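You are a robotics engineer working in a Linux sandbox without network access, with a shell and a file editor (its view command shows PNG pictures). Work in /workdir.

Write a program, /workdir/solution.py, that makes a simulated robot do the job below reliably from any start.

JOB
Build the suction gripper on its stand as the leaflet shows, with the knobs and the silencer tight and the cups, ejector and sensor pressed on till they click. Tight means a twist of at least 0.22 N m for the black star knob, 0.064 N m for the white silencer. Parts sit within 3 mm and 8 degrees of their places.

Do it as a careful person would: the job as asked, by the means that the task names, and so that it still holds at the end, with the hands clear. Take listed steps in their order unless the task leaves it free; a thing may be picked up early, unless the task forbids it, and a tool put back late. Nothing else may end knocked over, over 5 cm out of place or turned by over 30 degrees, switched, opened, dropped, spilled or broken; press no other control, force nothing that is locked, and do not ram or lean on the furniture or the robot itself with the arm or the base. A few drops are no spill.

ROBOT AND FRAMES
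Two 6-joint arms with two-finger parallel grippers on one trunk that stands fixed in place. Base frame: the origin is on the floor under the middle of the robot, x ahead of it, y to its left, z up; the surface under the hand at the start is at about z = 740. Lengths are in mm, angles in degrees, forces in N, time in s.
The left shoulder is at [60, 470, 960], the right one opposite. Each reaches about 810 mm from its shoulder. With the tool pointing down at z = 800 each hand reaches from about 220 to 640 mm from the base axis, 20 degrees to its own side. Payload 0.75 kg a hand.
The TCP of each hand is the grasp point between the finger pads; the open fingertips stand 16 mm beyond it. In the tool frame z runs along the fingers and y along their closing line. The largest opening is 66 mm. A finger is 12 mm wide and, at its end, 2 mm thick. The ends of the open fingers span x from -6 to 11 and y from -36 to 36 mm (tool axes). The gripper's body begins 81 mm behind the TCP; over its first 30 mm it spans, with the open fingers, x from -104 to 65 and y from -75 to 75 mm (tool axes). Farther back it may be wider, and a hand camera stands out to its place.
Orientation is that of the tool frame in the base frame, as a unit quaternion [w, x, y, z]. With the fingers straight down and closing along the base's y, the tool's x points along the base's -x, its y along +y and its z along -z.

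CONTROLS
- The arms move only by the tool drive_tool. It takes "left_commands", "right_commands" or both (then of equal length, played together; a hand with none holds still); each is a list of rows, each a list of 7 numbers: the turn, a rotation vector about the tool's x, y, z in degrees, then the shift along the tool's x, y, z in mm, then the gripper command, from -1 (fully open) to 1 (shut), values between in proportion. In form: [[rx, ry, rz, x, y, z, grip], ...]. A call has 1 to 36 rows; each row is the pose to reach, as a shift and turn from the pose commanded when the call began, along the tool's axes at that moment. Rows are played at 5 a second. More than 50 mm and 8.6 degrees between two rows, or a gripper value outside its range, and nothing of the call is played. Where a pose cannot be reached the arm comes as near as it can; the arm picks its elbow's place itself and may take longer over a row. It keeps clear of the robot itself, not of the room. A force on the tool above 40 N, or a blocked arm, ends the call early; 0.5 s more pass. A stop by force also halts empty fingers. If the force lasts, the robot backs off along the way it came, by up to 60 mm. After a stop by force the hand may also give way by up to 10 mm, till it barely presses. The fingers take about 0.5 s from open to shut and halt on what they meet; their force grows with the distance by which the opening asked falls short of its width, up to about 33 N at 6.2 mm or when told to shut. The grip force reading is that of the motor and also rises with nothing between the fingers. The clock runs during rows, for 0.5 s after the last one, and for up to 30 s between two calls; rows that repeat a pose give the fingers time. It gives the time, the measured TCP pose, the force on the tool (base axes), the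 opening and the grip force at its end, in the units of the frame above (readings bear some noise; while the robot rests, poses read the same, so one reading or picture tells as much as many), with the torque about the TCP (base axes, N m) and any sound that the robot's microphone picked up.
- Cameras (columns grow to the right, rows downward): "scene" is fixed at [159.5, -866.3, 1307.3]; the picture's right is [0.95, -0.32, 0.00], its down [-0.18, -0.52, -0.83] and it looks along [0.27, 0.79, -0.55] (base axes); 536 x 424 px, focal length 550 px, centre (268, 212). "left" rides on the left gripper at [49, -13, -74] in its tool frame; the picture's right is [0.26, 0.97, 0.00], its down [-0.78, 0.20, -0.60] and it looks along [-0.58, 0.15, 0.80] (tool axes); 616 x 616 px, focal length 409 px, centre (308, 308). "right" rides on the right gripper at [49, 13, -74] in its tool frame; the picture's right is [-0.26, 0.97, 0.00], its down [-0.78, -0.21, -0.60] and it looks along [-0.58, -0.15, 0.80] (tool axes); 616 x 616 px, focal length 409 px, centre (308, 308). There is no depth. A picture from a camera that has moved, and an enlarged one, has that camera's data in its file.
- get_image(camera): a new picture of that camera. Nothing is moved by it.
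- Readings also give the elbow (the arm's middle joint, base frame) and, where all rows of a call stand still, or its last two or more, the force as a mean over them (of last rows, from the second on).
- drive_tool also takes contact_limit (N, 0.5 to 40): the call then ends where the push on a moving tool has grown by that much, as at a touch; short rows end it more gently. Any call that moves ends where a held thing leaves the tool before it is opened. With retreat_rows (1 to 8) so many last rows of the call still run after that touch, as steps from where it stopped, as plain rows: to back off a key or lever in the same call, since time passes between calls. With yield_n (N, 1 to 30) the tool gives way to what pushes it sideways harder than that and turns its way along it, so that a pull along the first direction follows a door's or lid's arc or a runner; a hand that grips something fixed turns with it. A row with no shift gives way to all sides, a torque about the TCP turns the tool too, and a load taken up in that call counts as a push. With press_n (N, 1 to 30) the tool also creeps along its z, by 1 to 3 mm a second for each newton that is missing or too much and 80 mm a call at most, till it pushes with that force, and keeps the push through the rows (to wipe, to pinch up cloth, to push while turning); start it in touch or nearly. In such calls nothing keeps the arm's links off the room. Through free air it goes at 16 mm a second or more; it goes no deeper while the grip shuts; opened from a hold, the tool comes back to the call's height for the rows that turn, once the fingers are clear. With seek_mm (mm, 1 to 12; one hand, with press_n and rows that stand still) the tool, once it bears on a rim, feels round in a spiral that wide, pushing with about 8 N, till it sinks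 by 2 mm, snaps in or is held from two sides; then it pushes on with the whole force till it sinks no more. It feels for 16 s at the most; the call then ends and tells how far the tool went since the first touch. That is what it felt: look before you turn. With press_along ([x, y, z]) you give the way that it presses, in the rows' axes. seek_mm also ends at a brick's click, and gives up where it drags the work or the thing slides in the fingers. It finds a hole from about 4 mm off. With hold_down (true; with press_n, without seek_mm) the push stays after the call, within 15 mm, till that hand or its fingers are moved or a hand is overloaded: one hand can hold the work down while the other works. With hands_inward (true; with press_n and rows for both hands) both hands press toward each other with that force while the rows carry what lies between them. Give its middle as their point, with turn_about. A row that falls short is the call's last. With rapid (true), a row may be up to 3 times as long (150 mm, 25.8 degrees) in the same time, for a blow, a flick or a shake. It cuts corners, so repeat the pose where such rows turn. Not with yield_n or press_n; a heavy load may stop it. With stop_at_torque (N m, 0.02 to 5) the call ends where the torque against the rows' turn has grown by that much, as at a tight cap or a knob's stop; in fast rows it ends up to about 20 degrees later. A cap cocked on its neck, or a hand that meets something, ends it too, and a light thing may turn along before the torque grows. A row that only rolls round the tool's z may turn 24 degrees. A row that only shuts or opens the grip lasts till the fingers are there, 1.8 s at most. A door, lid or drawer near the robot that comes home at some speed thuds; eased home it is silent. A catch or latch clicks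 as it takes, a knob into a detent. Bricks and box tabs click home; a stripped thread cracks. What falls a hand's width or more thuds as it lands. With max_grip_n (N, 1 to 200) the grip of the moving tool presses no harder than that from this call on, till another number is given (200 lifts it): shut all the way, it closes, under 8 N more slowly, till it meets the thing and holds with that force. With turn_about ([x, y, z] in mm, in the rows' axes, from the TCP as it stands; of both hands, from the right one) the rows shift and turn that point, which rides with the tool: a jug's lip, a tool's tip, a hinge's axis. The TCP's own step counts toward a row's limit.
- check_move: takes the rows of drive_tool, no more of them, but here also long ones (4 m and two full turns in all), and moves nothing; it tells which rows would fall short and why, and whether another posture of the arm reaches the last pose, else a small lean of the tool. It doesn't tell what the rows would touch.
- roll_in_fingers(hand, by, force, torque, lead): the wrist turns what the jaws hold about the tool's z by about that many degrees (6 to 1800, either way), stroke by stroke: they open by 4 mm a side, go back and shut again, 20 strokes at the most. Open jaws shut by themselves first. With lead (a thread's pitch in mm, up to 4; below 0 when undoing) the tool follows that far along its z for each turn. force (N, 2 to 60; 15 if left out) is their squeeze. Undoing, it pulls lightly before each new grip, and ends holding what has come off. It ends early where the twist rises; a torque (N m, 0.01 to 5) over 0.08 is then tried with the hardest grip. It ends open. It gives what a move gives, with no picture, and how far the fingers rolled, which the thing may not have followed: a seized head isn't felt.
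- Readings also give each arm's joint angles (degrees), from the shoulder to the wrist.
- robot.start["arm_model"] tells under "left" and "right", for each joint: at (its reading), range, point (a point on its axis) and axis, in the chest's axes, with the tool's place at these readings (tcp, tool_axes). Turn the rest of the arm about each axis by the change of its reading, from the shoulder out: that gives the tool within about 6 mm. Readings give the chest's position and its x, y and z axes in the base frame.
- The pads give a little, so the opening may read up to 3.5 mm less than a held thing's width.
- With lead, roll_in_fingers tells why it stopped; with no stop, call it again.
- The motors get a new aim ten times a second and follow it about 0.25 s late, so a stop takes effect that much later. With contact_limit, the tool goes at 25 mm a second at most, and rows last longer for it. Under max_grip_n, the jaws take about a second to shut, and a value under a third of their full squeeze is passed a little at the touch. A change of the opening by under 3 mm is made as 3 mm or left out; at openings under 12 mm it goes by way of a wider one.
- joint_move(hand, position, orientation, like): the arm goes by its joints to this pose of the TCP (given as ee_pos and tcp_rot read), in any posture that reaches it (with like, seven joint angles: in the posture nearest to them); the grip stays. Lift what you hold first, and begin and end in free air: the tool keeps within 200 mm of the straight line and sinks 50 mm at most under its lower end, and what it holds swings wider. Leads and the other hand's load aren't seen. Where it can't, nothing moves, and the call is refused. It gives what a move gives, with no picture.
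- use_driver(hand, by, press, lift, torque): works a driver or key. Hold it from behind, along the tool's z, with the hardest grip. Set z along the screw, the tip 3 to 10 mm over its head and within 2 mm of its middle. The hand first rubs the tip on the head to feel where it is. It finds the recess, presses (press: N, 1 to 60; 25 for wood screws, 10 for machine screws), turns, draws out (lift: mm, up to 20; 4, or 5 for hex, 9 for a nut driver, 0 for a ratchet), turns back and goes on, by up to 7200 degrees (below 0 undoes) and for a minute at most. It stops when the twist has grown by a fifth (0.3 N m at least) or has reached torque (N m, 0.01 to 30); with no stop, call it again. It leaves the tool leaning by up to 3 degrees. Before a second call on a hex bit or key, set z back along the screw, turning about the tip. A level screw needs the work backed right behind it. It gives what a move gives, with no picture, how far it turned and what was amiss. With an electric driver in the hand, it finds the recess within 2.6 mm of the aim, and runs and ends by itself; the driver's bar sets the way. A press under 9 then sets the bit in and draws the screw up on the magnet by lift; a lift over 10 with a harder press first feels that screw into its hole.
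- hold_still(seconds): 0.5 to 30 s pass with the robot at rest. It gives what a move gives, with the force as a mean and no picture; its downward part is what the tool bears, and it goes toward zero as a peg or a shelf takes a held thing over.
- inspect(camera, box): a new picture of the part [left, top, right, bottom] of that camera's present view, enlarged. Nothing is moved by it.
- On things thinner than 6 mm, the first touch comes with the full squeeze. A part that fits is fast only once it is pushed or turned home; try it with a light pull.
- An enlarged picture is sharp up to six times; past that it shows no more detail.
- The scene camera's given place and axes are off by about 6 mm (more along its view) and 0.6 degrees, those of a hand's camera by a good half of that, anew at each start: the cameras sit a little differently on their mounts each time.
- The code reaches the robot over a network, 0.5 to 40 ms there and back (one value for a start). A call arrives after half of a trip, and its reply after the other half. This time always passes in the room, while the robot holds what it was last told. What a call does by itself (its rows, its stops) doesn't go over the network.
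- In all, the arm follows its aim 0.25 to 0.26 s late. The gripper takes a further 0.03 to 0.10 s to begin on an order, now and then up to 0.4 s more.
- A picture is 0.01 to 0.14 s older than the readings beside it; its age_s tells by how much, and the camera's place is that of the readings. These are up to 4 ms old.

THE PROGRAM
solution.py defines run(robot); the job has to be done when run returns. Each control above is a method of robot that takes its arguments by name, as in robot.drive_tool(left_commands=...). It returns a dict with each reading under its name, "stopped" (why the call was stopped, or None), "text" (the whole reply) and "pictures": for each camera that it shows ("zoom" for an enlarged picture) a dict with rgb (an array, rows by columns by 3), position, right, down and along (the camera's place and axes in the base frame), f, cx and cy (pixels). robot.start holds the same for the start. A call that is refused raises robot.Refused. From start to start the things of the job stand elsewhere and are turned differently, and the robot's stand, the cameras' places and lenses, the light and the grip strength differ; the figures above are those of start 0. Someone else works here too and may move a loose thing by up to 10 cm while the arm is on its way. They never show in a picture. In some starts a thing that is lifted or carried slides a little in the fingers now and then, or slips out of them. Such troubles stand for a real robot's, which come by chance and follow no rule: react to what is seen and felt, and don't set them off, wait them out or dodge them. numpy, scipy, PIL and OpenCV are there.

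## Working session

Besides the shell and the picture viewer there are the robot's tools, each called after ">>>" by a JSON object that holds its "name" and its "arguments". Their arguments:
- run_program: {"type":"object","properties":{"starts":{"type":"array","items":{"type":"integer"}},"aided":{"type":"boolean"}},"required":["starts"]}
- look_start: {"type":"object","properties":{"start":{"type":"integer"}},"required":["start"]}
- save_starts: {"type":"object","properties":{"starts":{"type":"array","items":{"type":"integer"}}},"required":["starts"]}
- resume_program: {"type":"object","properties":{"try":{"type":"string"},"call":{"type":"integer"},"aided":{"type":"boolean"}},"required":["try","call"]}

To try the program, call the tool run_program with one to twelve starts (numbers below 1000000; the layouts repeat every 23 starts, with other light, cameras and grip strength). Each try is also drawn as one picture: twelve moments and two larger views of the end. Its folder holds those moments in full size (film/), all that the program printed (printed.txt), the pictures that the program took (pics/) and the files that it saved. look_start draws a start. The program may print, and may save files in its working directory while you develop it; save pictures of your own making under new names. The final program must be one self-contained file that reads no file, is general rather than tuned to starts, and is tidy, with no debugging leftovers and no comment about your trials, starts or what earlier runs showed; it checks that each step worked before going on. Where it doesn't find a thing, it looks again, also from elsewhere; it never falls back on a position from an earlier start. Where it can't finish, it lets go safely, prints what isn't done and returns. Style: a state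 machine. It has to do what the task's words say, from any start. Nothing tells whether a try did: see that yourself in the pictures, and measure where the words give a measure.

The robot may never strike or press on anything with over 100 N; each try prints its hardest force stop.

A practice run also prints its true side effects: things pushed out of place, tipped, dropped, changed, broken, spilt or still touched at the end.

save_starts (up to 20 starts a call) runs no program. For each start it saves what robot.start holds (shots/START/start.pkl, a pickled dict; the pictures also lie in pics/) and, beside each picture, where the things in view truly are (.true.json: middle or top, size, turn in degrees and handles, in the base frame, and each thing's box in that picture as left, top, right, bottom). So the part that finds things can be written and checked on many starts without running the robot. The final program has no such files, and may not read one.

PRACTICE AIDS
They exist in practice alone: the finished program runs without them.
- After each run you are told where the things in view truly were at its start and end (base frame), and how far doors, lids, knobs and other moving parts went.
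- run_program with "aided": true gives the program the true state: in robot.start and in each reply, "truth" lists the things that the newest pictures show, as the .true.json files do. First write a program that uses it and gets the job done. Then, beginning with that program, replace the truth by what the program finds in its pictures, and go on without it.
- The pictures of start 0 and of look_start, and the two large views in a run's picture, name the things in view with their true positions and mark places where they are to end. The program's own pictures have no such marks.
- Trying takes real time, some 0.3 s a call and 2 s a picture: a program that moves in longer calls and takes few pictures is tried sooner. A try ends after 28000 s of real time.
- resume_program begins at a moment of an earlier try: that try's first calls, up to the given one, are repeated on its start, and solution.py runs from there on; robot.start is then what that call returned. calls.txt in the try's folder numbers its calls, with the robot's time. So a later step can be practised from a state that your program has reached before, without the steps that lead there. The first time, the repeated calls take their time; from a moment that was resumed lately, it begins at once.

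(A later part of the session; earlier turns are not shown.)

```bash
cd /workdir; ls runs | tail -12; wc -l dev/p[0-9]_*.py; cat dev/p8_plan.py
```

```text
037_start18
037_start9
038_start1
039_start1
040_start2
040_start3
040_start4
040_start5
040_start6
040_start7
040_start8
040_start9
   260 dev/p1_geom.py
   231 dev/p2_vision.py
    66 dev/p3_kin.py
   249 dev/p4_arm.py
   202 dev/p5_world.py
   176 dev/p6_find.py
    52 dev/p7_travel.py
   244 dev/p8_plan.py
   588 dev/p9_job.py
  2068 total


# ---------------------------------------------------------------- seats and grasps

class Seat:
    """Where one part belongs, in the frame of the stand or of the part on another seat."""

    def __init__(self, name, kind, base, place, entry):
        self.name, self.kind, self.base, self.place = name, kind, base, place
        self.entry = entry  # how high above the seat the part first meets what it goes onto


def leaflet_steps():
    """The seats in the order of the leaflet; within one step the order is free."""
    ends = {"left": STUD_Y, "right": -STUD_Y}
    steps = [[Seat(f"{end} cross arm", "arm", None, shift(0, y, BEAM), 24) for end, y in ends.items()],
             [Seat(f"{end} star knob", "knob", None, shift(0, y, BEAM + BAR), 11.5) for end, y in ends.items()],
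             [Seat("sensor", "sensor", None, shift(0, RING_Y, BEAM), 12),
              Seat("ejector", "ejector", None, shift(0, FRAME_Y, BEAM) @ spin(z=90), 5.5)],
             [Seat("silencer", "silencer", "ejector", shift(z=26), 9)]]
    height = BAR
    for kind in ("spring", "collar", "cup"):
        steps.append([Seat(f"{end} {pin} {kind}", kind, f"{end} cross arm", shift(x, 0, height), PIN_TOP - height)
                      for end in ends for pin, x in (("far", PIN_X), ("near", -PIN_X))])
        height += HEIGHTS[kind]
    return steps


STEPS = leaflet_steps()
SEATS = {seat.name: seat for seats in STEPS for seat in seats}
SCREWED, PRESSED = ("knob", "silencer"), ("sensor", "ejector", "cup")


class Pinch:
    """A place where the fingers can take a part, by the pose of an upright hand there."""

    def __init__(self, frame, width, depths, cost=0.0, at_seat=0.0, skew=0):
        self.frame, self.width, self.depths = frame, width, depths
        self.cost, self.at_seat = cost, at_seat
        self.skew = skew  # fingers that close this far askew on a lying part turn it square to them


def across(height, x=0.0, yaw=0):
    return tool_down((x, 0, height), yaw)


def end_to_end(kind):
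    return Pinch(shift(z=HEIGHTS[kind] / 2) @ spin(x=90) @ across(0), HEIGHTS[kind], (4,), 1, np.inf, 24)


PINCHES = {
    "arm": [Pinch(across(8, x), 26, (4,), abs(x) / 25) for x in (0, 25, -25)]
    + [Pinch(across(24, PIN_X, yaw), 8, (9,), 2, np.inf) for yaw in (90, -90)],
    "knob": [Pinch(across(20), 34, (9, 5))],
    "sensor": [Pinch(across(31), 18, (9, 4)), Pinch(across(22), 18, (4,), 1, np.inf, 48), end_to_end("sensor")],
    "ejector": [Pinch(across(18), 22, (9,)), Pinch(across(16, yaw=90), 56, (8, 5), 0.5, 1, 12), end_to_end("ejector")],
    "silencer": [Pinch(across(23), 18, (9, 4)), Pinch(across(17), 18, (4,), 1, np.inf, 48), end_to_end("silencer")],
    "spring": [Pinch(across(15), 13, (8, 4, 1.5), skew=12)],
    "collar": [Pinch(across(7), 16, (4.5, 2.5), skew=12)],
    "cup": [Pinch(across(21.5), 30, (9, 4), skew=12)],
}
LEANS = np.array([0, 4, 8, 15, 22, 30, 38, 42, 45, 48, 52, 60, 75, 90, 110, 128, 132, 135, 138, 142, 160, 180])
# The lean of the hand against the part that costs as much at the seat as a third of a regrasp.
SEAT_LEANS = {"arm": 12, "knob": 15, "silencer": 15, "sensor": 15, "ejector": 15, "cup": 15, "spring": 20, "collar": 20}
RETAKE = 4.0  # cost of letting go of a part that is started on its thread, to turn it with a less leaning hand
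REGRASP = 3.0  # cost of putting a part down and taking it anew
RISE = 28.0  # the open fingers wait this high above a pinch
HOVER = 16.0  # a part waits this high above what it goes onto
LANDMARKS = [(x, y, BEAM) for x in (-PIN_X, -24, 24, PIN_X) for y in np.linspace(-150, 150, 9)]
HAND_HULL = hand_points(40)[ConvexHull(hand_points(40)).vertices]


class Grasp:
    """One way to hold a part: the tool's poses in the part's frame that the part's symmetry makes alike."""

    def __init__(self, kind, pinch, lean, depth):
        self.width, self.skew = pinch.width, pinch.skew
        self.lean, self.least = lean, 12.0 if kind == "cup" else self.width - 5.5  # a smaller opening shows empty fingers
        self.pad = np.array([0.0 if kind in SCREWED and abs(lean) < 10 else 2.5, 0, TIP[2] - depth])
        tool = pinch.frame @ spin(y=lean) @ shift(*-self.pad)
        self.tools = np.array([spin(z=angle) @ tool for angle in range(0, 360, PERIODS.get(kind, 15))])
        self.rise = RISE + 26 * (self.width < 10)  # a pin stands far up between the fingers
        self.cost = pinch.cost + 0.15 * (pinch.depths[0] - depth)
        self.turn_cost = (lean / 3) ** 2 if kind in SCREWED else 0.0
        steep = abs(lean) <= (22 if kind in SCREWED else 46)
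        self.seat_cost = pinch.at_seat + (lean / SEAT_LEANS[kind]) ** 2 + min(self.turn_cost, RETAKE) if steep else np.inf


GRASPS = {kind: [Grasp(kind, pinch, lean, depth) for pinch in pinches for depth in pinch.depths
                 for lean in np.unique(np.r_[LEANS, -LEANS[:-1]])] for kind, pinches in PINCHES.items()}


class Move:
    """One pick and place: an arm, a grasp, the tool's poses in the part's frame at both ends, and the goal."""

    def __init__(self, arm, grasp, pick, put, openings, goal, seated, cost):
        self.arm, self.grasp, self.pick, self.put = arm, grasp, pick, put
        self.openings, self.goal, self.seated, self.cost = openings, goal, seated, cost


class Planner:
    """Finds the cheapest series of moves that takes a part to its goal, by way of free spots on the table if need be."""

    def __init__(self, world, arms, part, obstacles, unrest=0.0):
        self.world, self.arms, self.obstacles = world, arms, obstacles
        bottom = apply(part.place, SKINS[part.kind])[:, 2].min()
        floor = next((level for level in (TABLE, TABLE + PLATE) if abs(level - bottom) < 5.5), bottom)
        self.part = part = Part(part.kind, shift(z=floor - bottom) @ part.place)
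        self.upright = part.place[2, 2] > 0.9
        self.grasps = [grasp for grasp in GRASPS[part.kind] if abs(grasp.lean) <= 52 or not self.upright]
        self.holds = np.array([grasp.tools for grasp in self.grasps])
        self.unrest = unrest  # after failures, chance costs bring other grasps into play
        self.skews = [0] if self.upright else list(range(-48, 49, 12))
        self.sources = [shift(*part.middle) @ spin(z=skew) @ shift(*-part.middle) @ part.place for skew in self.skews]
        if part.kind in REVERSIBLE and not self.upright:
            self.sources += [place @ shift(z=HEIGHTS[part.kind]) @ spin(y=180) for place in self.sources]
            self.skews *= 2
        askew = [[abs(skew) / 8 if abs(skew) <= grasp.skew else np.inf for grasp in self.grasps] for skew in self.skews]
        self.picks = self.price(self.sources, RISE) + np.float32(askew)[..., None]

    def spots(self):
        """Poses in which the part can be put down on the bare table."""
        kind, places = self.part.kind, []
        radius = norm(SKINS[kind] - (0, 0, HEIGHTS[kind] / 2), axis=1).max() + 14
        table = cv2.morphologyEx(np.uint8(self.world.table), cv2.MORPH_CLOSE, np.ones((5, 5)))
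        roomy = cv2.distanceTransform(np.pad(table, 1), cv2.DIST_L2, 3)[1:-1, 1:-1] * CELL > min(radius, 60) + 15
        for centre in CELLS[::4, ::5][roomy[::4, ::5]]:
            if min(norm((centre - arm.chain.shoulder)[:2]) for arm in self.arms) > 600:
                continue
            for rest in RESTS[kind][:1 if self.upright else 2]:
                period = PERIODS.get(kind, 1) if rest[2, 2] > 0.9 else 360
                for yaw in range(0, period, 30):
                    place = shift(*centre) @ spin(z=yaw) @ rest
                    if self.obstacles.clearance(apply(place, SKINS[kind][::3]), 16.0) >= 16:
                        places.append(place)
        return places

    def price(self, places, rise):
        """Costs by arm, place, grasp and tool pose, as far as reach and the table decide them."""
        holds = self.holds
        if len(places) > 60:
            return np.concatenate([self.price(places[start:start + 60], rise) for start in range(0, len(places), 60)], axis=1)
        places = np.reshape(places, (-1, 4, 4))
        costs = np.full((len(self.arms), len(places), *holds.shape[:2]), np.inf, np.float32)
        level, down = (np.einsum("pi,gvi->pgv", places[:, 2, :3], holds[..., :3, axis]) for axis in (1, 2))
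        index = np.nonzero((abs(level) < 0.2) & (down < -0.55))
        tools = places[index[0]] @ holds[index[1:]]
        lowest = (tools[:, 2, :3] @ HAND_HULL.T).min(1) + tools[:, 2, 3]
        common = np.where(lowest > TABLE + 1.4, 1.5 * (1 + down[index]) + 30 * level[index] ** 2, np.inf)
        common += np.array([grasp.cost / 2 for grasp in self.grasps])[index[1]]
        for arm, row in zip(self.arms, costs):
            raised = shift(z=rise) @ tools
            stretch = np.maximum(arm.stretch(tools), arm.stretch(raised))
            near = (stretch < REACH) & np.isfinite(common)
            joints, above, stretch = arm.solve(tools[near]), arm.solve(raised[near]), stretch[near]
            cost = common[near] + 0.6 * (np.maximum(stretch - 520, 0) / 76) ** 2 + (np.maximum(stretch - 578, 0) / 12) ** 2
            cost += 0.4 * (joints[:, 5] / 180) ** 2 + 0.3 * (joints[:, 3] / 60) ** 2 + np.maximum(25 - joints[:, 4], 0) / 20
            row[tuple(each[near] for each in index)] = np.nan_to_num(cost + 0 * above[:, 0], nan=np.inf, posinf=np.inf)
        return costs

    def squeeze(self, tool, grasp, seated, skew):
        """The best opening of the fingers round the part, and what the nearness of other things costs there."""
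        tool, gaps, enough = (shift(z=3) @ tool, (4,), 2.0) if seated else (tool, (7, 3.5), 6.0)
        options = []
        for gap in gaps:
            opening = min(OPEN, grasp.width + 2 * gap + abs(skew) * (0.3 + abs(skew) / 400))
            fingers = np.vstack([hand_points(width)[:-len(PALM)] for width in (opening, grasp.width)])
            free = min(self.obstacles.clearance(apply(tool, fingers), enough), self.obstacles.clearance(apply(tool, PALM), 12.0) - 6)
            options.append((3 * (1 - free / enough) ** 2 + 0.15 * (gaps[0] - gap) if free > 0.5 else np.inf, opening))
            if free >= enough:
                break
        return min(options)

    def solve(self, goals, puts, seated):
        """The first move of the cheapest series that ends on the first goal if that is a seat, or else on any goal."""
        places, first, openings = self.sources + goals, len(self.sources), {}
        costs = np.concatenate([self.picks, puts], axis=1)
        chance = np.random.default_rng(int(100 * self.unrest))
        for shape in (costs[:, :1].shape, (len(places), 1, 1)):
            costs += self.unrest * chance.random(shape, np.float32)
        best = costs.min(-1)
        for _ in range(1500):
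            to_go = np.full(len(places), np.inf, np.float32)
            to_go[first:first + 1 if seated else None] = 0
            for _ in range(4 if seated and len(goals) > 1 else 1):
                finish = (best[:, first:] + to_go[first:, None]).min(1)
                to_go = np.minimum(to_go, REGRASP + (best + finish[:, None]).min((0, 2)))
            place, series = int(to_go[:first].argmin()), []
            total = to_go[place] - REGRASP
            if not np.isfinite(total):
                return None
            while to_go[place] > 0 and len(series) < 8:
                arm, grasp = np.unravel_index((best[:, place] + finish).argmin(), finish.shape)
                goal = first + int((best[arm, first:, grasp] + to_go[first:]).argmin())
                series += [(arm, each, grasp, int(costs[arm, each, grasp].argmin())) for each in (place, goal)]
                place = goal
            # Clearances take time, so they are checked only for the poses that come into question.
            unchecked = [key for key in dict.fromkeys(series) if key not in openings]
            if not unchecked:
                (arm, source, grasp, pick), (_, goal, _, put) = series[:2]
                hold = self.holds[grasp, pick]
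                return Move(self.arms[arm], self.grasps[grasp], inv(self.part.place) @ places[source] @ hold, hold,
                            [openings[key] for key in series[:2]], places[goal] @ self.holds[grasp, put] @ inv(hold),
                            seated and goal == first, total)
            for key in unchecked:
                extra, openings[key] = self.squeeze(places[key[1]] @ self.holds[key[2:]], self.grasps[key[2]],
                                                    seated and key[1] == first, self.skews[key[1]] if key[1] < first else 0)
                costs[key] += extra
                best[key[:3]] = costs[key[:3]].min()
        return None

    def can_pick(self):
        """Whether the fingers can get at the part with some room to spare."""
        keys = sorted(map(tuple, np.argwhere(np.isfinite(self.picks))), key=self.picks.__getitem__)
        return any(self.squeeze(self.sources[place] @ self.holds[grasp, hold], self.grasps[grasp], False, self.skews[place])[0] < 1.5
                   for _, place, grasp, hold in keys)

    def blindness(self, place):
        """Costs of the tool poses round a place from which a hand's camera sees little of the stand."""
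        cameras = np.array([place @ self.holds @ arm.mount for arm in self.arms])
        marks = (apply(self.world.stand, LANDMARKS) - cameras[..., None, :3, 3]) @ cameras[..., :3, :3]
        return np.maximum(1 - 4 * (abs(marks[..., :2]).max(-1) < 0.7 * marks[..., 2]).mean(-1), 0)[:, None]

    def to_seat(self, seat, direct=False):
        place = self.world.seat_pose(seat)
        puts = self.price([place], seat.entry + HOVER) + np.float32(self.blindness(shift(z=seat.entry) @ place))
        puts += np.array([grasp.seat_cost for grasp in self.grasps])[:, None]
        move = self.solve([place], puts, True)
        if not direct and (move is None or move.cost > REGRASP + 1):
            spots = self.spots()
            move = self.solve([place] + spots, np.concatenate([puts, self.price(spots, RISE)], axis=1), True) or move
        return move

    def to_turn(self):
        """The best hold for turning the part where it is."""
        costs = np.float32([grasp.seat_cost + grasp.turn_cost for grasp in self.grasps])
        return self.solve([self.part.place], self.picks + costs[:, None], True)

    def aside(self):
        """A move to an open spot, far from the stand and from the other parts."""
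        others = [part.middle for part in self.world.loose]
        spots = [spot for spot in self.spots() if self.world.off_plate(spot[:3, 3]) > 100]
        crowding = [max(0, 2 - norm(others - spot[:3, 3], axis=1).min() / 70) for spot in spots]
        return self.solve(spots, self.price(spots, RISE) + np.float32(crowding)[:, None, None], False) if spots else None
```

```bash
cd /workdir; cat dev/p9_job.py
```

```text
# ---------------------------------------------------------------- the job

THREADS = {"knob": (6.1, 0.26), "silencer": (3.0, 0.085)}  # turns, and the rise of torque in N m that shows tightness
SQUEEZE = 25  # a grip that slips before a thread is harmed
BITE = 18  # fingers that slip on a tight part walk off it, so they turn no farther at a time near the thread's end
FEED = 7.0  # the push that makes the hand follow a thread, in N; a pull would unsnap the ejector
PUSHES = (7, 13, 19, 26, 31)
# How high over a seat the fingertips can press, and their opening; beside the silencer they press on the ejector.
TOPS = {"sensor": (44, 0), "ejector": (26, 12), "silencer": (3, 40), "cup": (29, 0)}
ASTRAY = 4.0  # a part that is this far to the side of its seat has skidded off it
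ASIDES = 8  # the most parts that are put aside
PATIENCE = 9  # setbacks in a row, after which the work is given up


class Setback(Exception):
    """A step has not had the outcome that it should have."""


def require(condition, trouble):
    if not condition:
        raise Setback(trouble)


def next_aim(misses):
    """The sideways offset that is likeliest to find a hole, given the tracks along which a part has skidded on its rim."""
    grid = np.array(list(itertools.product(np.linspace(-3.6, 3.6, 25), repeat=2)))
    belief = (1 + norm(grid, axis=1) ** 2 / 4) ** -2.5
    for miss in misses:
        belief *= 1 - 0.9 * np.exp(-norm(grid[:, None] - miss, axis=-1) ** 2).max(1)
    return grid[(np.exp(-norm(grid[:, None] - grid, axis=-1) ** 2) @ belief).argmax()]


class Job:
    def __init__(self, robot):
        self.robot, self.arms = robot, [Arm(robot, side) for side in ("left", "right")]
        self.world = World(shift(*np.mean([arm.chain.shoulder for arm in self.arms], axis=0)))
        self.active = None  # the arm that is out of its parking place
        self.seat = self.part = self.move = None
        self.origin = self.goal = self.target = None  # the part's pose at its pick and at its goal, and the tool's pose there
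        self.offset = None  # of the load from its goal, as last seen
        self.misses = []  # series of offsets at which the part has met the rim of its seat
        self.to_go = None  # degrees that a thread has left to turn; None when nothing is left to tighten
        self.failed_state, self.failures, self.searches = None, 0, 0
        self.clearing, self.asides = False, 0  # whether the part is only being put aside, and how many have been

    def step(self, state):
        """Runs one state and gives the next one."""
        try:
            return getattr(self, state)()
        except (Setback, self.robot.Refused) as trouble:
            print(f"{self.seat.name if self.seat else 'stand'}, {state}: {trouble}")
            self.failed_state = state
            return "recover"

    # ---- moving

    def park(self, arm):
        place = arm.chain.shoulder + (230, 0, 120)
        arm.follow(route(arm, arm.solve(facing(arm, place)), self.world.obstacles()))
        self.active = None

    def go(self, arm, tool):
        """Takes an arm to a tool pose through free air, once the other arm is out of the way."""
        goal = arm.solve(tool)
        if np.isnan(goal[0]):
            return False
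        if self.active not in (None, arm):
            self.park(self.active)
        self.active = arm
        tries = 1 if arm.stretch(tool) < STIFF else 3
        return any(arm.follow(route(arm, goal, self.world.obstacles())) for _ in range(tries))

    def view_from(self, arm, tools):
        """A picture from the first of the tool poses that is within reach and clear of everything."""
        obstacles, points = self.world.obstacles(), carried_points(arm)
        for tool in tools:
            if arm.stretch(tool) < STIFF and np.isfinite(arm.solve(tool)[0]) and room(obstacles, apply(tool, points), 25.0) >= 25:
                self.go(arm, tool)
                return arm.picture()
        return None

    # ---- getting to know the table

    def locate_stand(self):
        world = self.world
        views = [HandView(arm, self.robot.start["pictures"][arm.side]) for arm in self.arms]
        for arm in sorted(self.arms, key=lambda arm: -abs(arm.tool[1, 3])):
            self.park(arm)
        places = [(arm, np.array([x, y * np.sign(arm.chain.shoulder[1]), TABLE]))
                  for x, y in ((420, 100), (420, 300), (330, 0), (520, 200)) for arm in self.arms]
        while views or places:
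            if not views:
                arm, place = places.pop(0)
                views.append(self.view_from(arm, [viewpoint(arm, place, 430, lean) for lean in (0, 10, 20)]))
            view = views.pop(0)
            fit = view and find_stand(view)
            if fit:
                place = view.camera @ fit.place
                world.stand = pose((*place[:2, 3], TABLE), turn(heading(place[:3, 0]) * EZ))
                for arm in self.arms:
                    arm.bound = world.stand[1, 3] + TABLE_END + 40
                return "calibrate"
        return "finish"

    def calibrate(self):
        world = self.world
        for arm in self.arms:
            for distance, lean, roll, sway in ((340, 0, 0, 0), (240, 0, 70, 0), (260, 0, 0, 22), (240, 20, 0, 0),
                                               (260, 0, 0, -22), (240, 0, -70, 0), (280, -22, 0, 0)):
                beam = apply(world.stand, BEAM * EZ)
                view = self.view_from(arm, [viewpoint(arm, beam, distance + 4 * more, lean + more, roll, sway)
                                            for more in range(0, 50, 6)])
                fit = view and find_stand(view)
                if fit:
                    world.sights.append((view, fit))
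                    world.calibrate()
            own = [view for view, _ in world.sights if view.arm is arm]
            if len(own) < 3:
                return "finish"
            arm.seen_mount = find_mount(own)
            world.calibrate()
            world.balance(own)
        views, world.sights = [view for view, _ in world.sights], []
        world.find_leaflet(views[::2])
        for view in views:
            world.observe(view)
        return "survey"

    def survey(self, done=lambda: False):
        """Looks at the table from above until every cell that can be shown has been seen; each search looks from elsewhere."""
        world, other = self.world, self.searches
        for arm in sorted(self.arms, key=lambda arm: arm is not self.active):
            side = np.sign(arm.chain.shoulder[1])
            tools = [facing(arm, arm.chain.shoulder + (*turn(-side * angle * EZ)[:2, 0] * radius, 110 - 25 * other), lean, roll)
                     for angle in range(-5 * other, 61, 12) for radius in (230, 330, 430, 520)
                     for lean in (-22, 0) for roll in (0, 60, -60)]
            tools = np.array([tool for tool in tools if np.isfinite(arm.solve(tool)[0]) and tool[0, 3] < 560])
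            view = HandView(arm, self.robot.start["pictures"][arm.side])
            free = np.uint8(~view.hidden(view.bodies(), 22))
            shows = []
            for camera in tools @ arm.mount:
                pixels, sight = view.project(apply(inv(camera), CELLS)), camera[:3, 3] - CELLS
                near = norm(sight, axis=-1) < np.minimum(620, 1.6 * sight[..., 2])
                shows.append(near & view.inside(pixels, 22) & (view.sample(free, pixels) > 0))
            shows = np.array(shows) & (side * CELLS[..., 1] > -20) & world.wanted()
            tries = np.zeros(world.seen.shape, int)
            while not done():
                gains = (shows & ~world.seen & (tries < 3)).sum((1, 2))
                if gains.max() < 12:
                    break
                best = gains.argmax()
                tries += shows[best]
                shows[best] = False
                view = self.view_from(arm, [tools[best]])
                if view:
                    world.observe(view)
        return "choose"

    # ---- taking a part

    def planner(self, part, without=(), seats=()):
        return Planner(self.world, self.arms, part, self.world.obstacles([part, *without], seats), 0.4 * self.failures)

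    def plan(self):
        """The next move of the chosen part."""
        planner = self.planner(self.part)
        return planner.aside() if self.clearing else planner.to_seat(self.seat)

    def in_the_way(self):
        """A loose part that has to be put aside now, so that it or a neighbour can be taken when its turn comes."""
        world, seats, gone = self.world, [], []
        for step_seats in STEPS:
            seats += [seat for seat in step_seats if seat.name not in world.fitted]
            parts = [part for part in world.loose if any(seat.kind == part.kind for seat in step_seats)]
            for part in parts:
                if self.planner(part, gone, seats).can_pick():
                    continue
                near = sorted(world.loose, key=lambda other: norm(other.middle - part.middle))
                count = next((count for count in range(1, 6) if self.planner(part, near[:count]).can_pick()), 0)
                if count and self.planner(near[count - 1]).aside():
                    return near[count - 1]
            gone += parts
        return None

    def choose(self):
        """Takes the first step of the leaflet that is not done, and pairs its seats with the loose parts."""
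        world = self.world
        seats = next(filter(None, ([seat for seat in seats if seat.name not in world.fitted] for seats in STEPS)), None)
        if seats is None:
            return "finish"
        self.seat, self.part = seats[0], self.in_the_way() if self.asides < ASIDES else None
        self.clearing = self.part is not None
        if self.clearing:
            self.asides += 1
            return "approach"
        seats = [seat for seat in seats if seat.kind == self.seat.kind]
        parts = [part for part in world.loose if part.kind == self.seat.kind]
        if not parts:
            return "search"
        moves = [[planner.to_seat(seat, direct=True) for seat in seats] for planner in map(self.planner, parts)]
        costs = np.array([[min(move.cost, 8) if move else 8 for move in row] for row in moves])
        part, seat = min(zip(*linear_sum_assignment(costs)), key=lambda pair: costs[pair])
        self.seat, self.part = seats[seat], parts[part]
        return "approach"

    def sight_part(self, view, reach):
        """Refines the place of the chosen part by a close picture."""
        part = self.part
        turns = [spin(z=yaw) for yaw in ((0, 20, -20) if part.kind == "knob" and reach > 5 else (0,))]
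        fit = track(view, SHAPES[part.kind], inv(view.camera) @ part.place, [0.4, 0.4, 10, 6, 6, 1.5],
                    view.bodies(self.world.furniture()), level_frame(part), reach, turns)
        note("part", view, fit)
        if fit.support < 0.45:
            return False
        say("moved", step_vector(inv(part.place @ level_frame(part)) @ view.camera @ fit.place @ level_frame(part)))
        place = view.camera @ fit.place
        part.place = place if part.kind in (*PERIODS, "knob") else nearest_twin(part.kind, place, part.place)
        if part not in self.world.loose:
            self.world.loose.append(part)
        return True

    def approach(self):
        """Takes a close look at the part on the way to it."""
        part = self.part
        move = self.plan()
        require(move, "no grasp is within reach")
        arm, pick = move.arm, part.place @ move.pick
        arm.opening = OPEN
        ways = (170, 140, 200) if part.kind == "arm" else (100, 70, 130)
        view = self.view_from(arm, [pick @ shift(z=-way) for way in ways]
                              + [viewpoint(arm, part.middle, 240, lean) for lean in range(0, 50, 8)])
        require(view, "there is no place to look from")
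        self.world.observe(view)
        if not self.sight_part(view, 10.0):
            self.world.loose = [each for each in self.world.loose if each is not part]
            raise Setback("the part is not where it was")
        self.move = self.plan()
        require(self.move, "no grasp is within reach")
        return "grasp"

    def grasp(self):
        part, move, arm = self.part, self.move, self.move.arm
        arm.opening = move.openings[0]
        require(self.go(arm, shift(z=move.grasp.rise) @ part.place @ move.pick), "the way to the part is blocked")
        require(self.sight_part(arm.picture(), 5.0), "the part is not where it was")
        pick = part.place @ move.pick
        require(arm.settle(shift(z=move.grasp.rise - 6) @ pick, -EZ), "the hand does not settle over the part")
        require(arm.descend(pick, nudges=2) < 3.5, "the fingers do not get down to the part")
        arm.set_opening(0, max_grip_n=200)
        say("closed", arm.width, step_vector(inv(pick) @ arm.tool))
        require(move.grasp.least < arm.width < move.grasp.width + 3 + move.grasp.skew / 6, "the fingers have missed the part")
        self.world.loose.remove(part)
        self.origin = pick @ inv(move.put)
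        arm.load, arm.unsnapped = Part(part.kind, inv(move.put)), False
        self.misses, self.to_go = [], None
        require(arm.advance(RISE * EZ), "the part does not lift")
        return "align"

    # ---- putting it in its place

    def measure_load(self, view):
        load, arm = view.arm.load, view.arm
        others, pads = view.bodies(self.world.furniture()), inv(load.place) @ shift(*self.move.grasp.pad)
        fit = track(view, arm.load_solids, inv(arm.mount) @ load.place, [0.7, 1.5, 1.5, 2.5, 0.4, 3], others, pads, 5.0)
        if fit.support < 0.75:
            note("load0", view, fit)
            slides = [shift(*-way * view.tool[2, :3]) @ spin(y=tilt) for way in (0, 8, -8) for tilt in (0, 12, -12)]
            slid = track(view, arm.load_solids, inv(arm.mount) @ load.place, [1, 10, 2, 6, 0.5, 6], others, pads, 6.0, slides)
            fit = slid if slid.support > fit.support + 0.08 else fit
        note("load", view, fit)
        say("in hand", step_vector(arm.mount @ fit.place @ self.move.put))
        if fit.support > 0.5:
            load.place = arm.mount @ (on_its_hole(view, fit.place) if load.kind == "arm" and self.move.seated else fit.place)
        require(fit.support > 0.5 or not self.move.seated, "the part does not show in the fingers")

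    def measure_seat(self, view):
        """The seat's pose as this picture shows it: first the whole stand is fitted, then what carries the seat."""
        world, seat, load = self.world, self.seat, view.arm.load
        held = [self.part.body if load is None else (view.arm.load_solids, view.tool @ load.place)]
        fitted = [part.body for part in world.fitted.values()]
        fit = track(view, STAND, inv(view.camera) @ world.stand, [0.3, 0.3, 0.3, 2, 2, 1.5], view.bodies(held + fitted),
                    inv(world.stand) @ world.seat_pose(seat), 6.0)
        note("stand", view, fit)
        require(fit.support > 0.4 or fit.expected < 120, "the stand is not where it was")
< truncated lines 287-300 >
...and at its goal; gives the load's offset from the goal, in the base frame."""
        move, arm = self.move, self.move.arm
        require(arm.width > move.grasp.least, "the part has left the fingers")
        view = arm.picture()
        self.measure_load(view)
        held = view.tool @ arm.load.place
        self.goal = nearest_twin(arm.load.kind, self.measure_seat(view) if move.seated else move.goal, held)
        self.target = self.goal @ inv(arm.load.place)
        self.offset = (held - self.goal)[:3, 3]
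        say("OFFSET", self.offset, turn_vector(held @ inv(self.goal)))
        return self.offset

    def align(self):
        move, arm = self.move, self.move.arm
        entry = self.seat.entry if move.seated else 0.0
        require(self.go(arm, shift(z=entry + HOVER) @ move.goal @ move.put), "the way is blocked")
        self.measure()
        if not move.seated:
            return "set_down"
        aim = next_aim(self.misses)
        for attempt in range(4):
            require(arm.settle(shift(*aim, entry + 6) @ self.target, -EZ, 0.8), "the hand does not settle over the seat")
            if norm(self.measure()[:2] - aim) < 0.9 + 0.25 * attempt:
                break
        return "insert"

    def set_down(self):
        arm = self.move.arm
        require(arm.settle(shift(z=HOVER - 4) @ self.target, -EZ, 3.0), "the hand does not settle over the table")
        arm.descend(shift(z=-1.5) @ self.target, 3.0, 1)
        say("down miss", (arm.tool - self.target)[:3, 3])
        return "release"

    def insert(self):
        """Lowers the part; where it comes down on a rim, it is lifted to be aimed a little to the side."""
        seat, arm = self.seat, self.move.arm
        aimed = self.offset
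        arm.descend(shift(z=seat.entry - 6) @ self.target, 3.0, 0)
        touched = self.measure()
        if touched[2] > seat.entry - 2.5 and norm(touched[:2]) < ASTRAY:
            arm.advance(-4 * EZ, 2.0)
            self.measure()
        if self.offset[2] > seat.entry - 2.5 or norm(self.offset[:2]) >= ASTRAY:
            self.misses.append(np.linspace(aimed + np.clip((touched - aimed) / 2, -1, 1), self.offset, 3)[:, :2])
            require(len(self.misses) % 6, "the part does not go on")
            arm.advance(EZ * HOVER)
            return "align"
        if seat.kind in SCREWED:
            self.to_go = int(360 * THREADS[seat.kind][0])
            return "screw"
        short = arm.descend(self.target, nudges=1)
        say("insert miss", (arm.tool - self.target)[:3, 3])
        require(norm((arm.tool - self.target)[:2, 3]) < ASTRAY + 2.5, "the part has skidded off its seat")
        if seat.kind in PRESSED:
            arm.unsnapped = True
            return "press"
        require(short < 9, "the part does not go down")
        return "release"

    def press(self):
        self.move.arm.push_home(PUSHES[:3])
        return "thumb" if self.move.arm.unsnapped else "release"

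    def thumb(self):
        """Presses with the fingertips on the top of a part that would rather slide in the fingers."""
        arm, (top, opening) = self.move.arm, TOPS[self.seat.kind]
        touch = shift(*apply(self.goal, top * EZ) - apply(self.target, TIP)) @ self.target
        if arm.load:
            arm.set_opening(self.move.openings[1])
            arm.load = None
        arm.advance(EZ * (touch[2, 3] + 18 - arm.tool[2, 3]))
        arm.set_opening(opening)
        require(arm.settle(shift(z=14) @ touch, -EZ), "the hand does not settle over the part")
        arm.descend(shift(z=2) @ touch, 3.0)
        arm.push_home(PUSHES)
        require(not arm.unsnapped, "the part does not click")
        arm.advance(EZ * 12)
        return "release"

    def straddle(self):
        """Brings the fingertips over the ejector on both sides of the silencer, after the ejector has come unsnapped."""
        top, opening = TOPS["silencer"]
        holds = [tool_down(top * EZ, yaw) @ spin(y=lean) @ shift(*-TIP) for lean in (0, 6, -6, 12, -12, 20, -20, 28, -28) for yaw in (90, -90)]
        seat = self.world.seat_pose(self.seat)
        reachable = [(arm, hold) for hold in holds for arm in self.arms if arm.stretch(shift(z=50) @ seat @ hold) < STIFF
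                     and np.isfinite(arm.solve(np.array([seat @ hold, shift(z=50) @ seat @ hold]))).all()]
        require(reachable, "the ejector is out of reach")
        arm, hold = reachable[0]
        self.move.arm.unsnapped, arm.unsnapped = False, True
        self.move.arm, self.move.openings, arm.opening = arm, (opening, opening), opening
        require(self.go(arm, shift(z=50) @ seat @ hold), "the way is blocked")
        self.goal = self.measure_seat(arm.picture())
        self.target = self.goal @ hold
        require(arm.settle(shift(z=42) @ self.target, -EZ, 2.0), "the hand does not settle over the part")
        return "thumb"

    def strokes(self, hold):
        """Joint paths, a degree apart, of the clockwise turns round the seat's axis that begin with a tool pose in the seat."""
        path = self.move.arm.solve(np.array([self.goal @ spin(z=-angle) @ hold for angle in range(720)]))
        return np.split(path, np.flatnonzero(~(abs(np.diff(path, axis=0)).max(1) < 8)) + 1)

    def regrip(self, path, stride):
        """Lets go, centres the hand on a stroke's path and takes hold again at its beginning."""
        arm, start = self.move.arm, self.move.arm.forward(path[0])
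        arm.set_opening(self.move.grasp.width + 14)
        back = path[max(1, abs(path - arm.joints).sum(1).argmin())::-1]
        arm.sense = np.zeros(6)
        require(arm.play(arm.between(arm.command, back[0] + arm.lag(back[0]), 6.0)) and arm.trace(back, stride), "the hand is blocked")
        say("regrip miss", (arm.tool - start)[:3, 3])
        for _ in range(6):
            if norm((arm.tool - start)[:3, 3] * (1, 1, 0.6)) > 1.6:
                arm.nudge(path[0])
                say("settled miss", (arm.tool - start)[:3, 3])
        require(norm((arm.tool - start)[:3, 3]) < 4.5, "the hand does not settle round the part")
        arm.relax(FEED / 2)
        arm.set_opening(0, max_grip_n=SQUEEZE if self.to_go > -120 else 200)
        say("gripped", (inv(arm.tool) @ self.goal)[:3, 3])
        require(arm.width > self.move.grasp.least, "the fingers have missed the part")

    def screw(self):
        """Runs the part down in long strokes, and near the thread's end in short bites, until two in a row meet the twist."""
        move, arm = self.move, self.move.arm
        rise = THREADS[self.seat.kind][1]
        stride = int(np.clip(100 / max(abs(move.grasp.lean), 1), 5, 20))
        full = max(self.strokes(shift(z=1) @ move.put), key=len)
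        middle = inv(self.goal) @ arm.forward(full[len(full) // 2])
        last = self.strokes(middle @ shift(x=move.grasp.pad[0] - 2.5))[0][:BITE + 1]  # with the part in the middle of the pads
        path, readings, tight = [], [], 0
        if arm.load:
            level = (inv(self.goal) @ arm.tool @ arm.load.place)[2, 3]
            path = self.strokes(shift(z=level - 2) @ inv(arm.load.place))[0]
        while tight < 2:
            require(self.to_go > -700, "the thread does not come to an end")
            near_end = tight or self.to_go < 2 * BITE
            if near_end or len(path) <= BITE:
                path = last if near_end and len(last) > BITE else full
                self.regrip(path, stride)
            count = BITE if near_end else min(max(self.to_go - 126, BITE), len(path) - 1)
            if count <= BITE:
                arm.trace(path[:count + 1], 6, FEED)
                readings.append(arm.twist)
                tight = tight + 1 if arm.twist > min(np.median(readings), 0.15) + rise else 0
            elif not arm.trace(path[:count + 1], stride, FEED, stop_at_torque=0.3):
                count = max(BITE, int(abs(path - arm.joints).sum(1).argmin()))
                path = []
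            path, self.to_go = path[count:], self.to_go - count
            say("bite", self.to_go, arm.twist, (inv(arm.tool) @ self.goal)[:3, 3], (arm.command - arm.joints)[5])
            require(arm.width > move.grasp.least, "the fingers have slipped off the part")
            self.failures = 0
            if arm.load and move.grasp.turn_cost > RETAKE:
                return "release"
        self.to_go = None
        return "release"

    def retake(self):
        """Takes hold again of a part that is on its thread but not tight."""
        move = self.planner(self.part).to_turn()
        require(move, "no grasp is within reach")
        self.move, arm = move, move.arm
        arm.opening = move.grasp.width + 14
        require(self.go(arm, shift(z=RISE + 5) @ move.goal @ move.put), "the way is blocked")
        self.goal = nearest_twin(self.part.kind, self.measure_seat(arm.picture()), move.goal)
        self.target = self.goal @ move.put
        require(arm.settle(shift(z=RISE - 4) @ self.target, -EZ), "the hand does not settle over the part")
        require(arm.descend(shift(z=1) @ self.target) < 3.5, "the fingers do not get down to the part")
        return "screw"

    def release(self):
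        move, arm, part = self.move, self.move.arm, self.part
        arm.relax()
        arm.set_opening(move.openings[1])
        part.place = nearest_twin(part.kind, self.world.seat_pose(self.seat) if move.seated else move.goal, self.goal)
        arm.load = None
        arm.advance(EZ * max(self.target[2, 3] + move.grasp.rise - arm.tool[2, 3], 5))
        if not move.seated:
            return "check_spot"
        return "thumb" if arm.unsnapped and part.kind in PRESSED else "verify"

    def check_spot(self):
        self.part.doubt = 1000
        require(self.sight_part(self.move.arm.picture(), 8.0), "the part is not where it was put")
        if not self.clearing:
            return "approach"
        self.failures = 0
        return "choose"

    def verify(self):
        """Makes sure that the part sits on its seat, from other sides too if the first picture leaves a doubt."""
        part, world, arm = self.part, self.world, self.move.arm
        turns = [spin(z=yaw) for yaw in ((0, 20, -20) if part.kind == "knob" else (0,))]
        for roll in (None, 0, 70, -70):
            view = arm.picture() if roll is None else self.view_from(
                arm, [viewpoint(arm, part.middle, 200, lean, roll) for lean in range(10, 60, 6)])
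            if view is None:
                continue
            seat = nearest_twin(part.kind, self.measure_seat(view), part.place)
            fit = track(view, CLOSE[part.kind], inv(view.camera) @ seat, [1, 1, 15 if part.kind == "knob" else 2, 1, 1, 2],
                        view.bodies(world.furniture()), reach=3.0, variants=turns)
            note("seated", view, fit)
            offset = inv(seat) @ view.camera @ (on_its_hole(view, fit.place) if part.kind == "arm" else fit.place)
            say("VERIFY", step_vector(offset))
            shown = shows_spring(view, inv(view.camera) @ seat) if part.kind == "spring" else fit.support > 0.55 and fit.count > 15
            if shown and self.to_go is not None:
                return "retake"
            if shown and part.kind == "silencer" and any(each.unsnapped for each in self.arms):
                return "straddle"
            between_ribs = part.kind != "arm" or offset[2, 3] < 2.2 and norm(turn_vector(offset)) < 3.5
            if shown and norm(offset[:3, 3]) < 3.5 and between_ribs:
                part.place = part.place @ offset
                world.fitted[self.seat.name] = part
                self.failures = self.searches = 0
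                return "choose"
        raise Setback("the part is not on its seat")

    # ---- when something has gone wrong

    def recover(self):
        """Gets the hand clear after a setback and decides where to take the work up again."""
        arm, move, failed = self.active, self.move, self.failed_state
        self.failures += 1
        if self.failures > PATIENCE + 3 or self.seat is None:
            return "finish"
        if failed == "thumb" and self.failures < 4:
            return "thumb"
        if failed in ("screw", "retake", "straddle") and self.failures < PATIENCE:
            return "release"
        at_seat = failed in ("insert", "press", "screw")
        if arm and arm.load and (failed == "screw" or arm.width < move.grasp.least):
            if at_seat:
                return "release"
            self.part.place, arm.load = arm.tool @ arm.load.place, None
        if arm:
            if not arm.load:
                arm.set_opening(max(arm.opening, arm.width + 12))
            arm.advance(EZ * (self.seat.entry + 10 if at_seat else 30))
        if arm and arm.load:
            if self.failures % 3 == 0 or self.failures >= PATIENCE:
                move.goal, move.seated, move.openings = self.origin, False, move.openings[:1] * 2
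            return "align"
        if self.failures >= PATIENCE:
            return "finish"
        if self.part is None:
            return "choose"
        self.part.doubt = np.inf
        return "look_round"

    def look_round(self):
        """Looks from above at the table round the place where the part was last known to be."""
        place = np.r_[self.part.middle[:2], TABLE]
        arm = min(self.arms, key=lambda arm: norm(arm.chain.shoulder - place) - 100 * (arm is self.active))
        arm.opening = OPEN
        for roll in (50, -50):
            view = self.view_from(arm, [viewpoint(arm, place, 300 + 3 * lean, lean, roll) for lean in range(0, 60, 6)])
            if view:
                self.world.observe(view)
        return "choose"

    def search(self):
        self.searches += 1
        if self.searches > 3:
            print(f"No part was found for the {self.seat.name}.")
            return "finish"
        self.world.seen[:] = False
        return self.survey(lambda: any(part.kind == self.seat.kind for part in self.world.loose))

    def finish(self):
        """Lets down what is still held, and takes the hands clear."""
        for arm in sorted(self.arms, key=lambda arm: arm is not self.active):
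            try:
                if arm.load:
                    arm.advance(EZ * (TABLE - apply(arm.tool, carried_points(arm))[:, 2].min()), contact_limit=10)
                    arm.set_opening(arm.width + 12)
                    arm.load = None
                    arm.advance(EZ * RISE)
                self.park(arm)
            except self.robot.Refused as trouble:
                print(f"The {arm.side} hand cannot be taken clear: {trouble}")
        return "report"

    def report(self):
        undone = [seat.name for seats in STEPS for seat in seats if seat.name not in self.world.fitted]
        print("Not done: " + ", ".join(undone) + "." if undone else "The suction gripper is built.")
        return "done"


def run(robot):
    job, state = Job(robot), "locate_stand"
    while state != "done":
        state = job.step(state)
```

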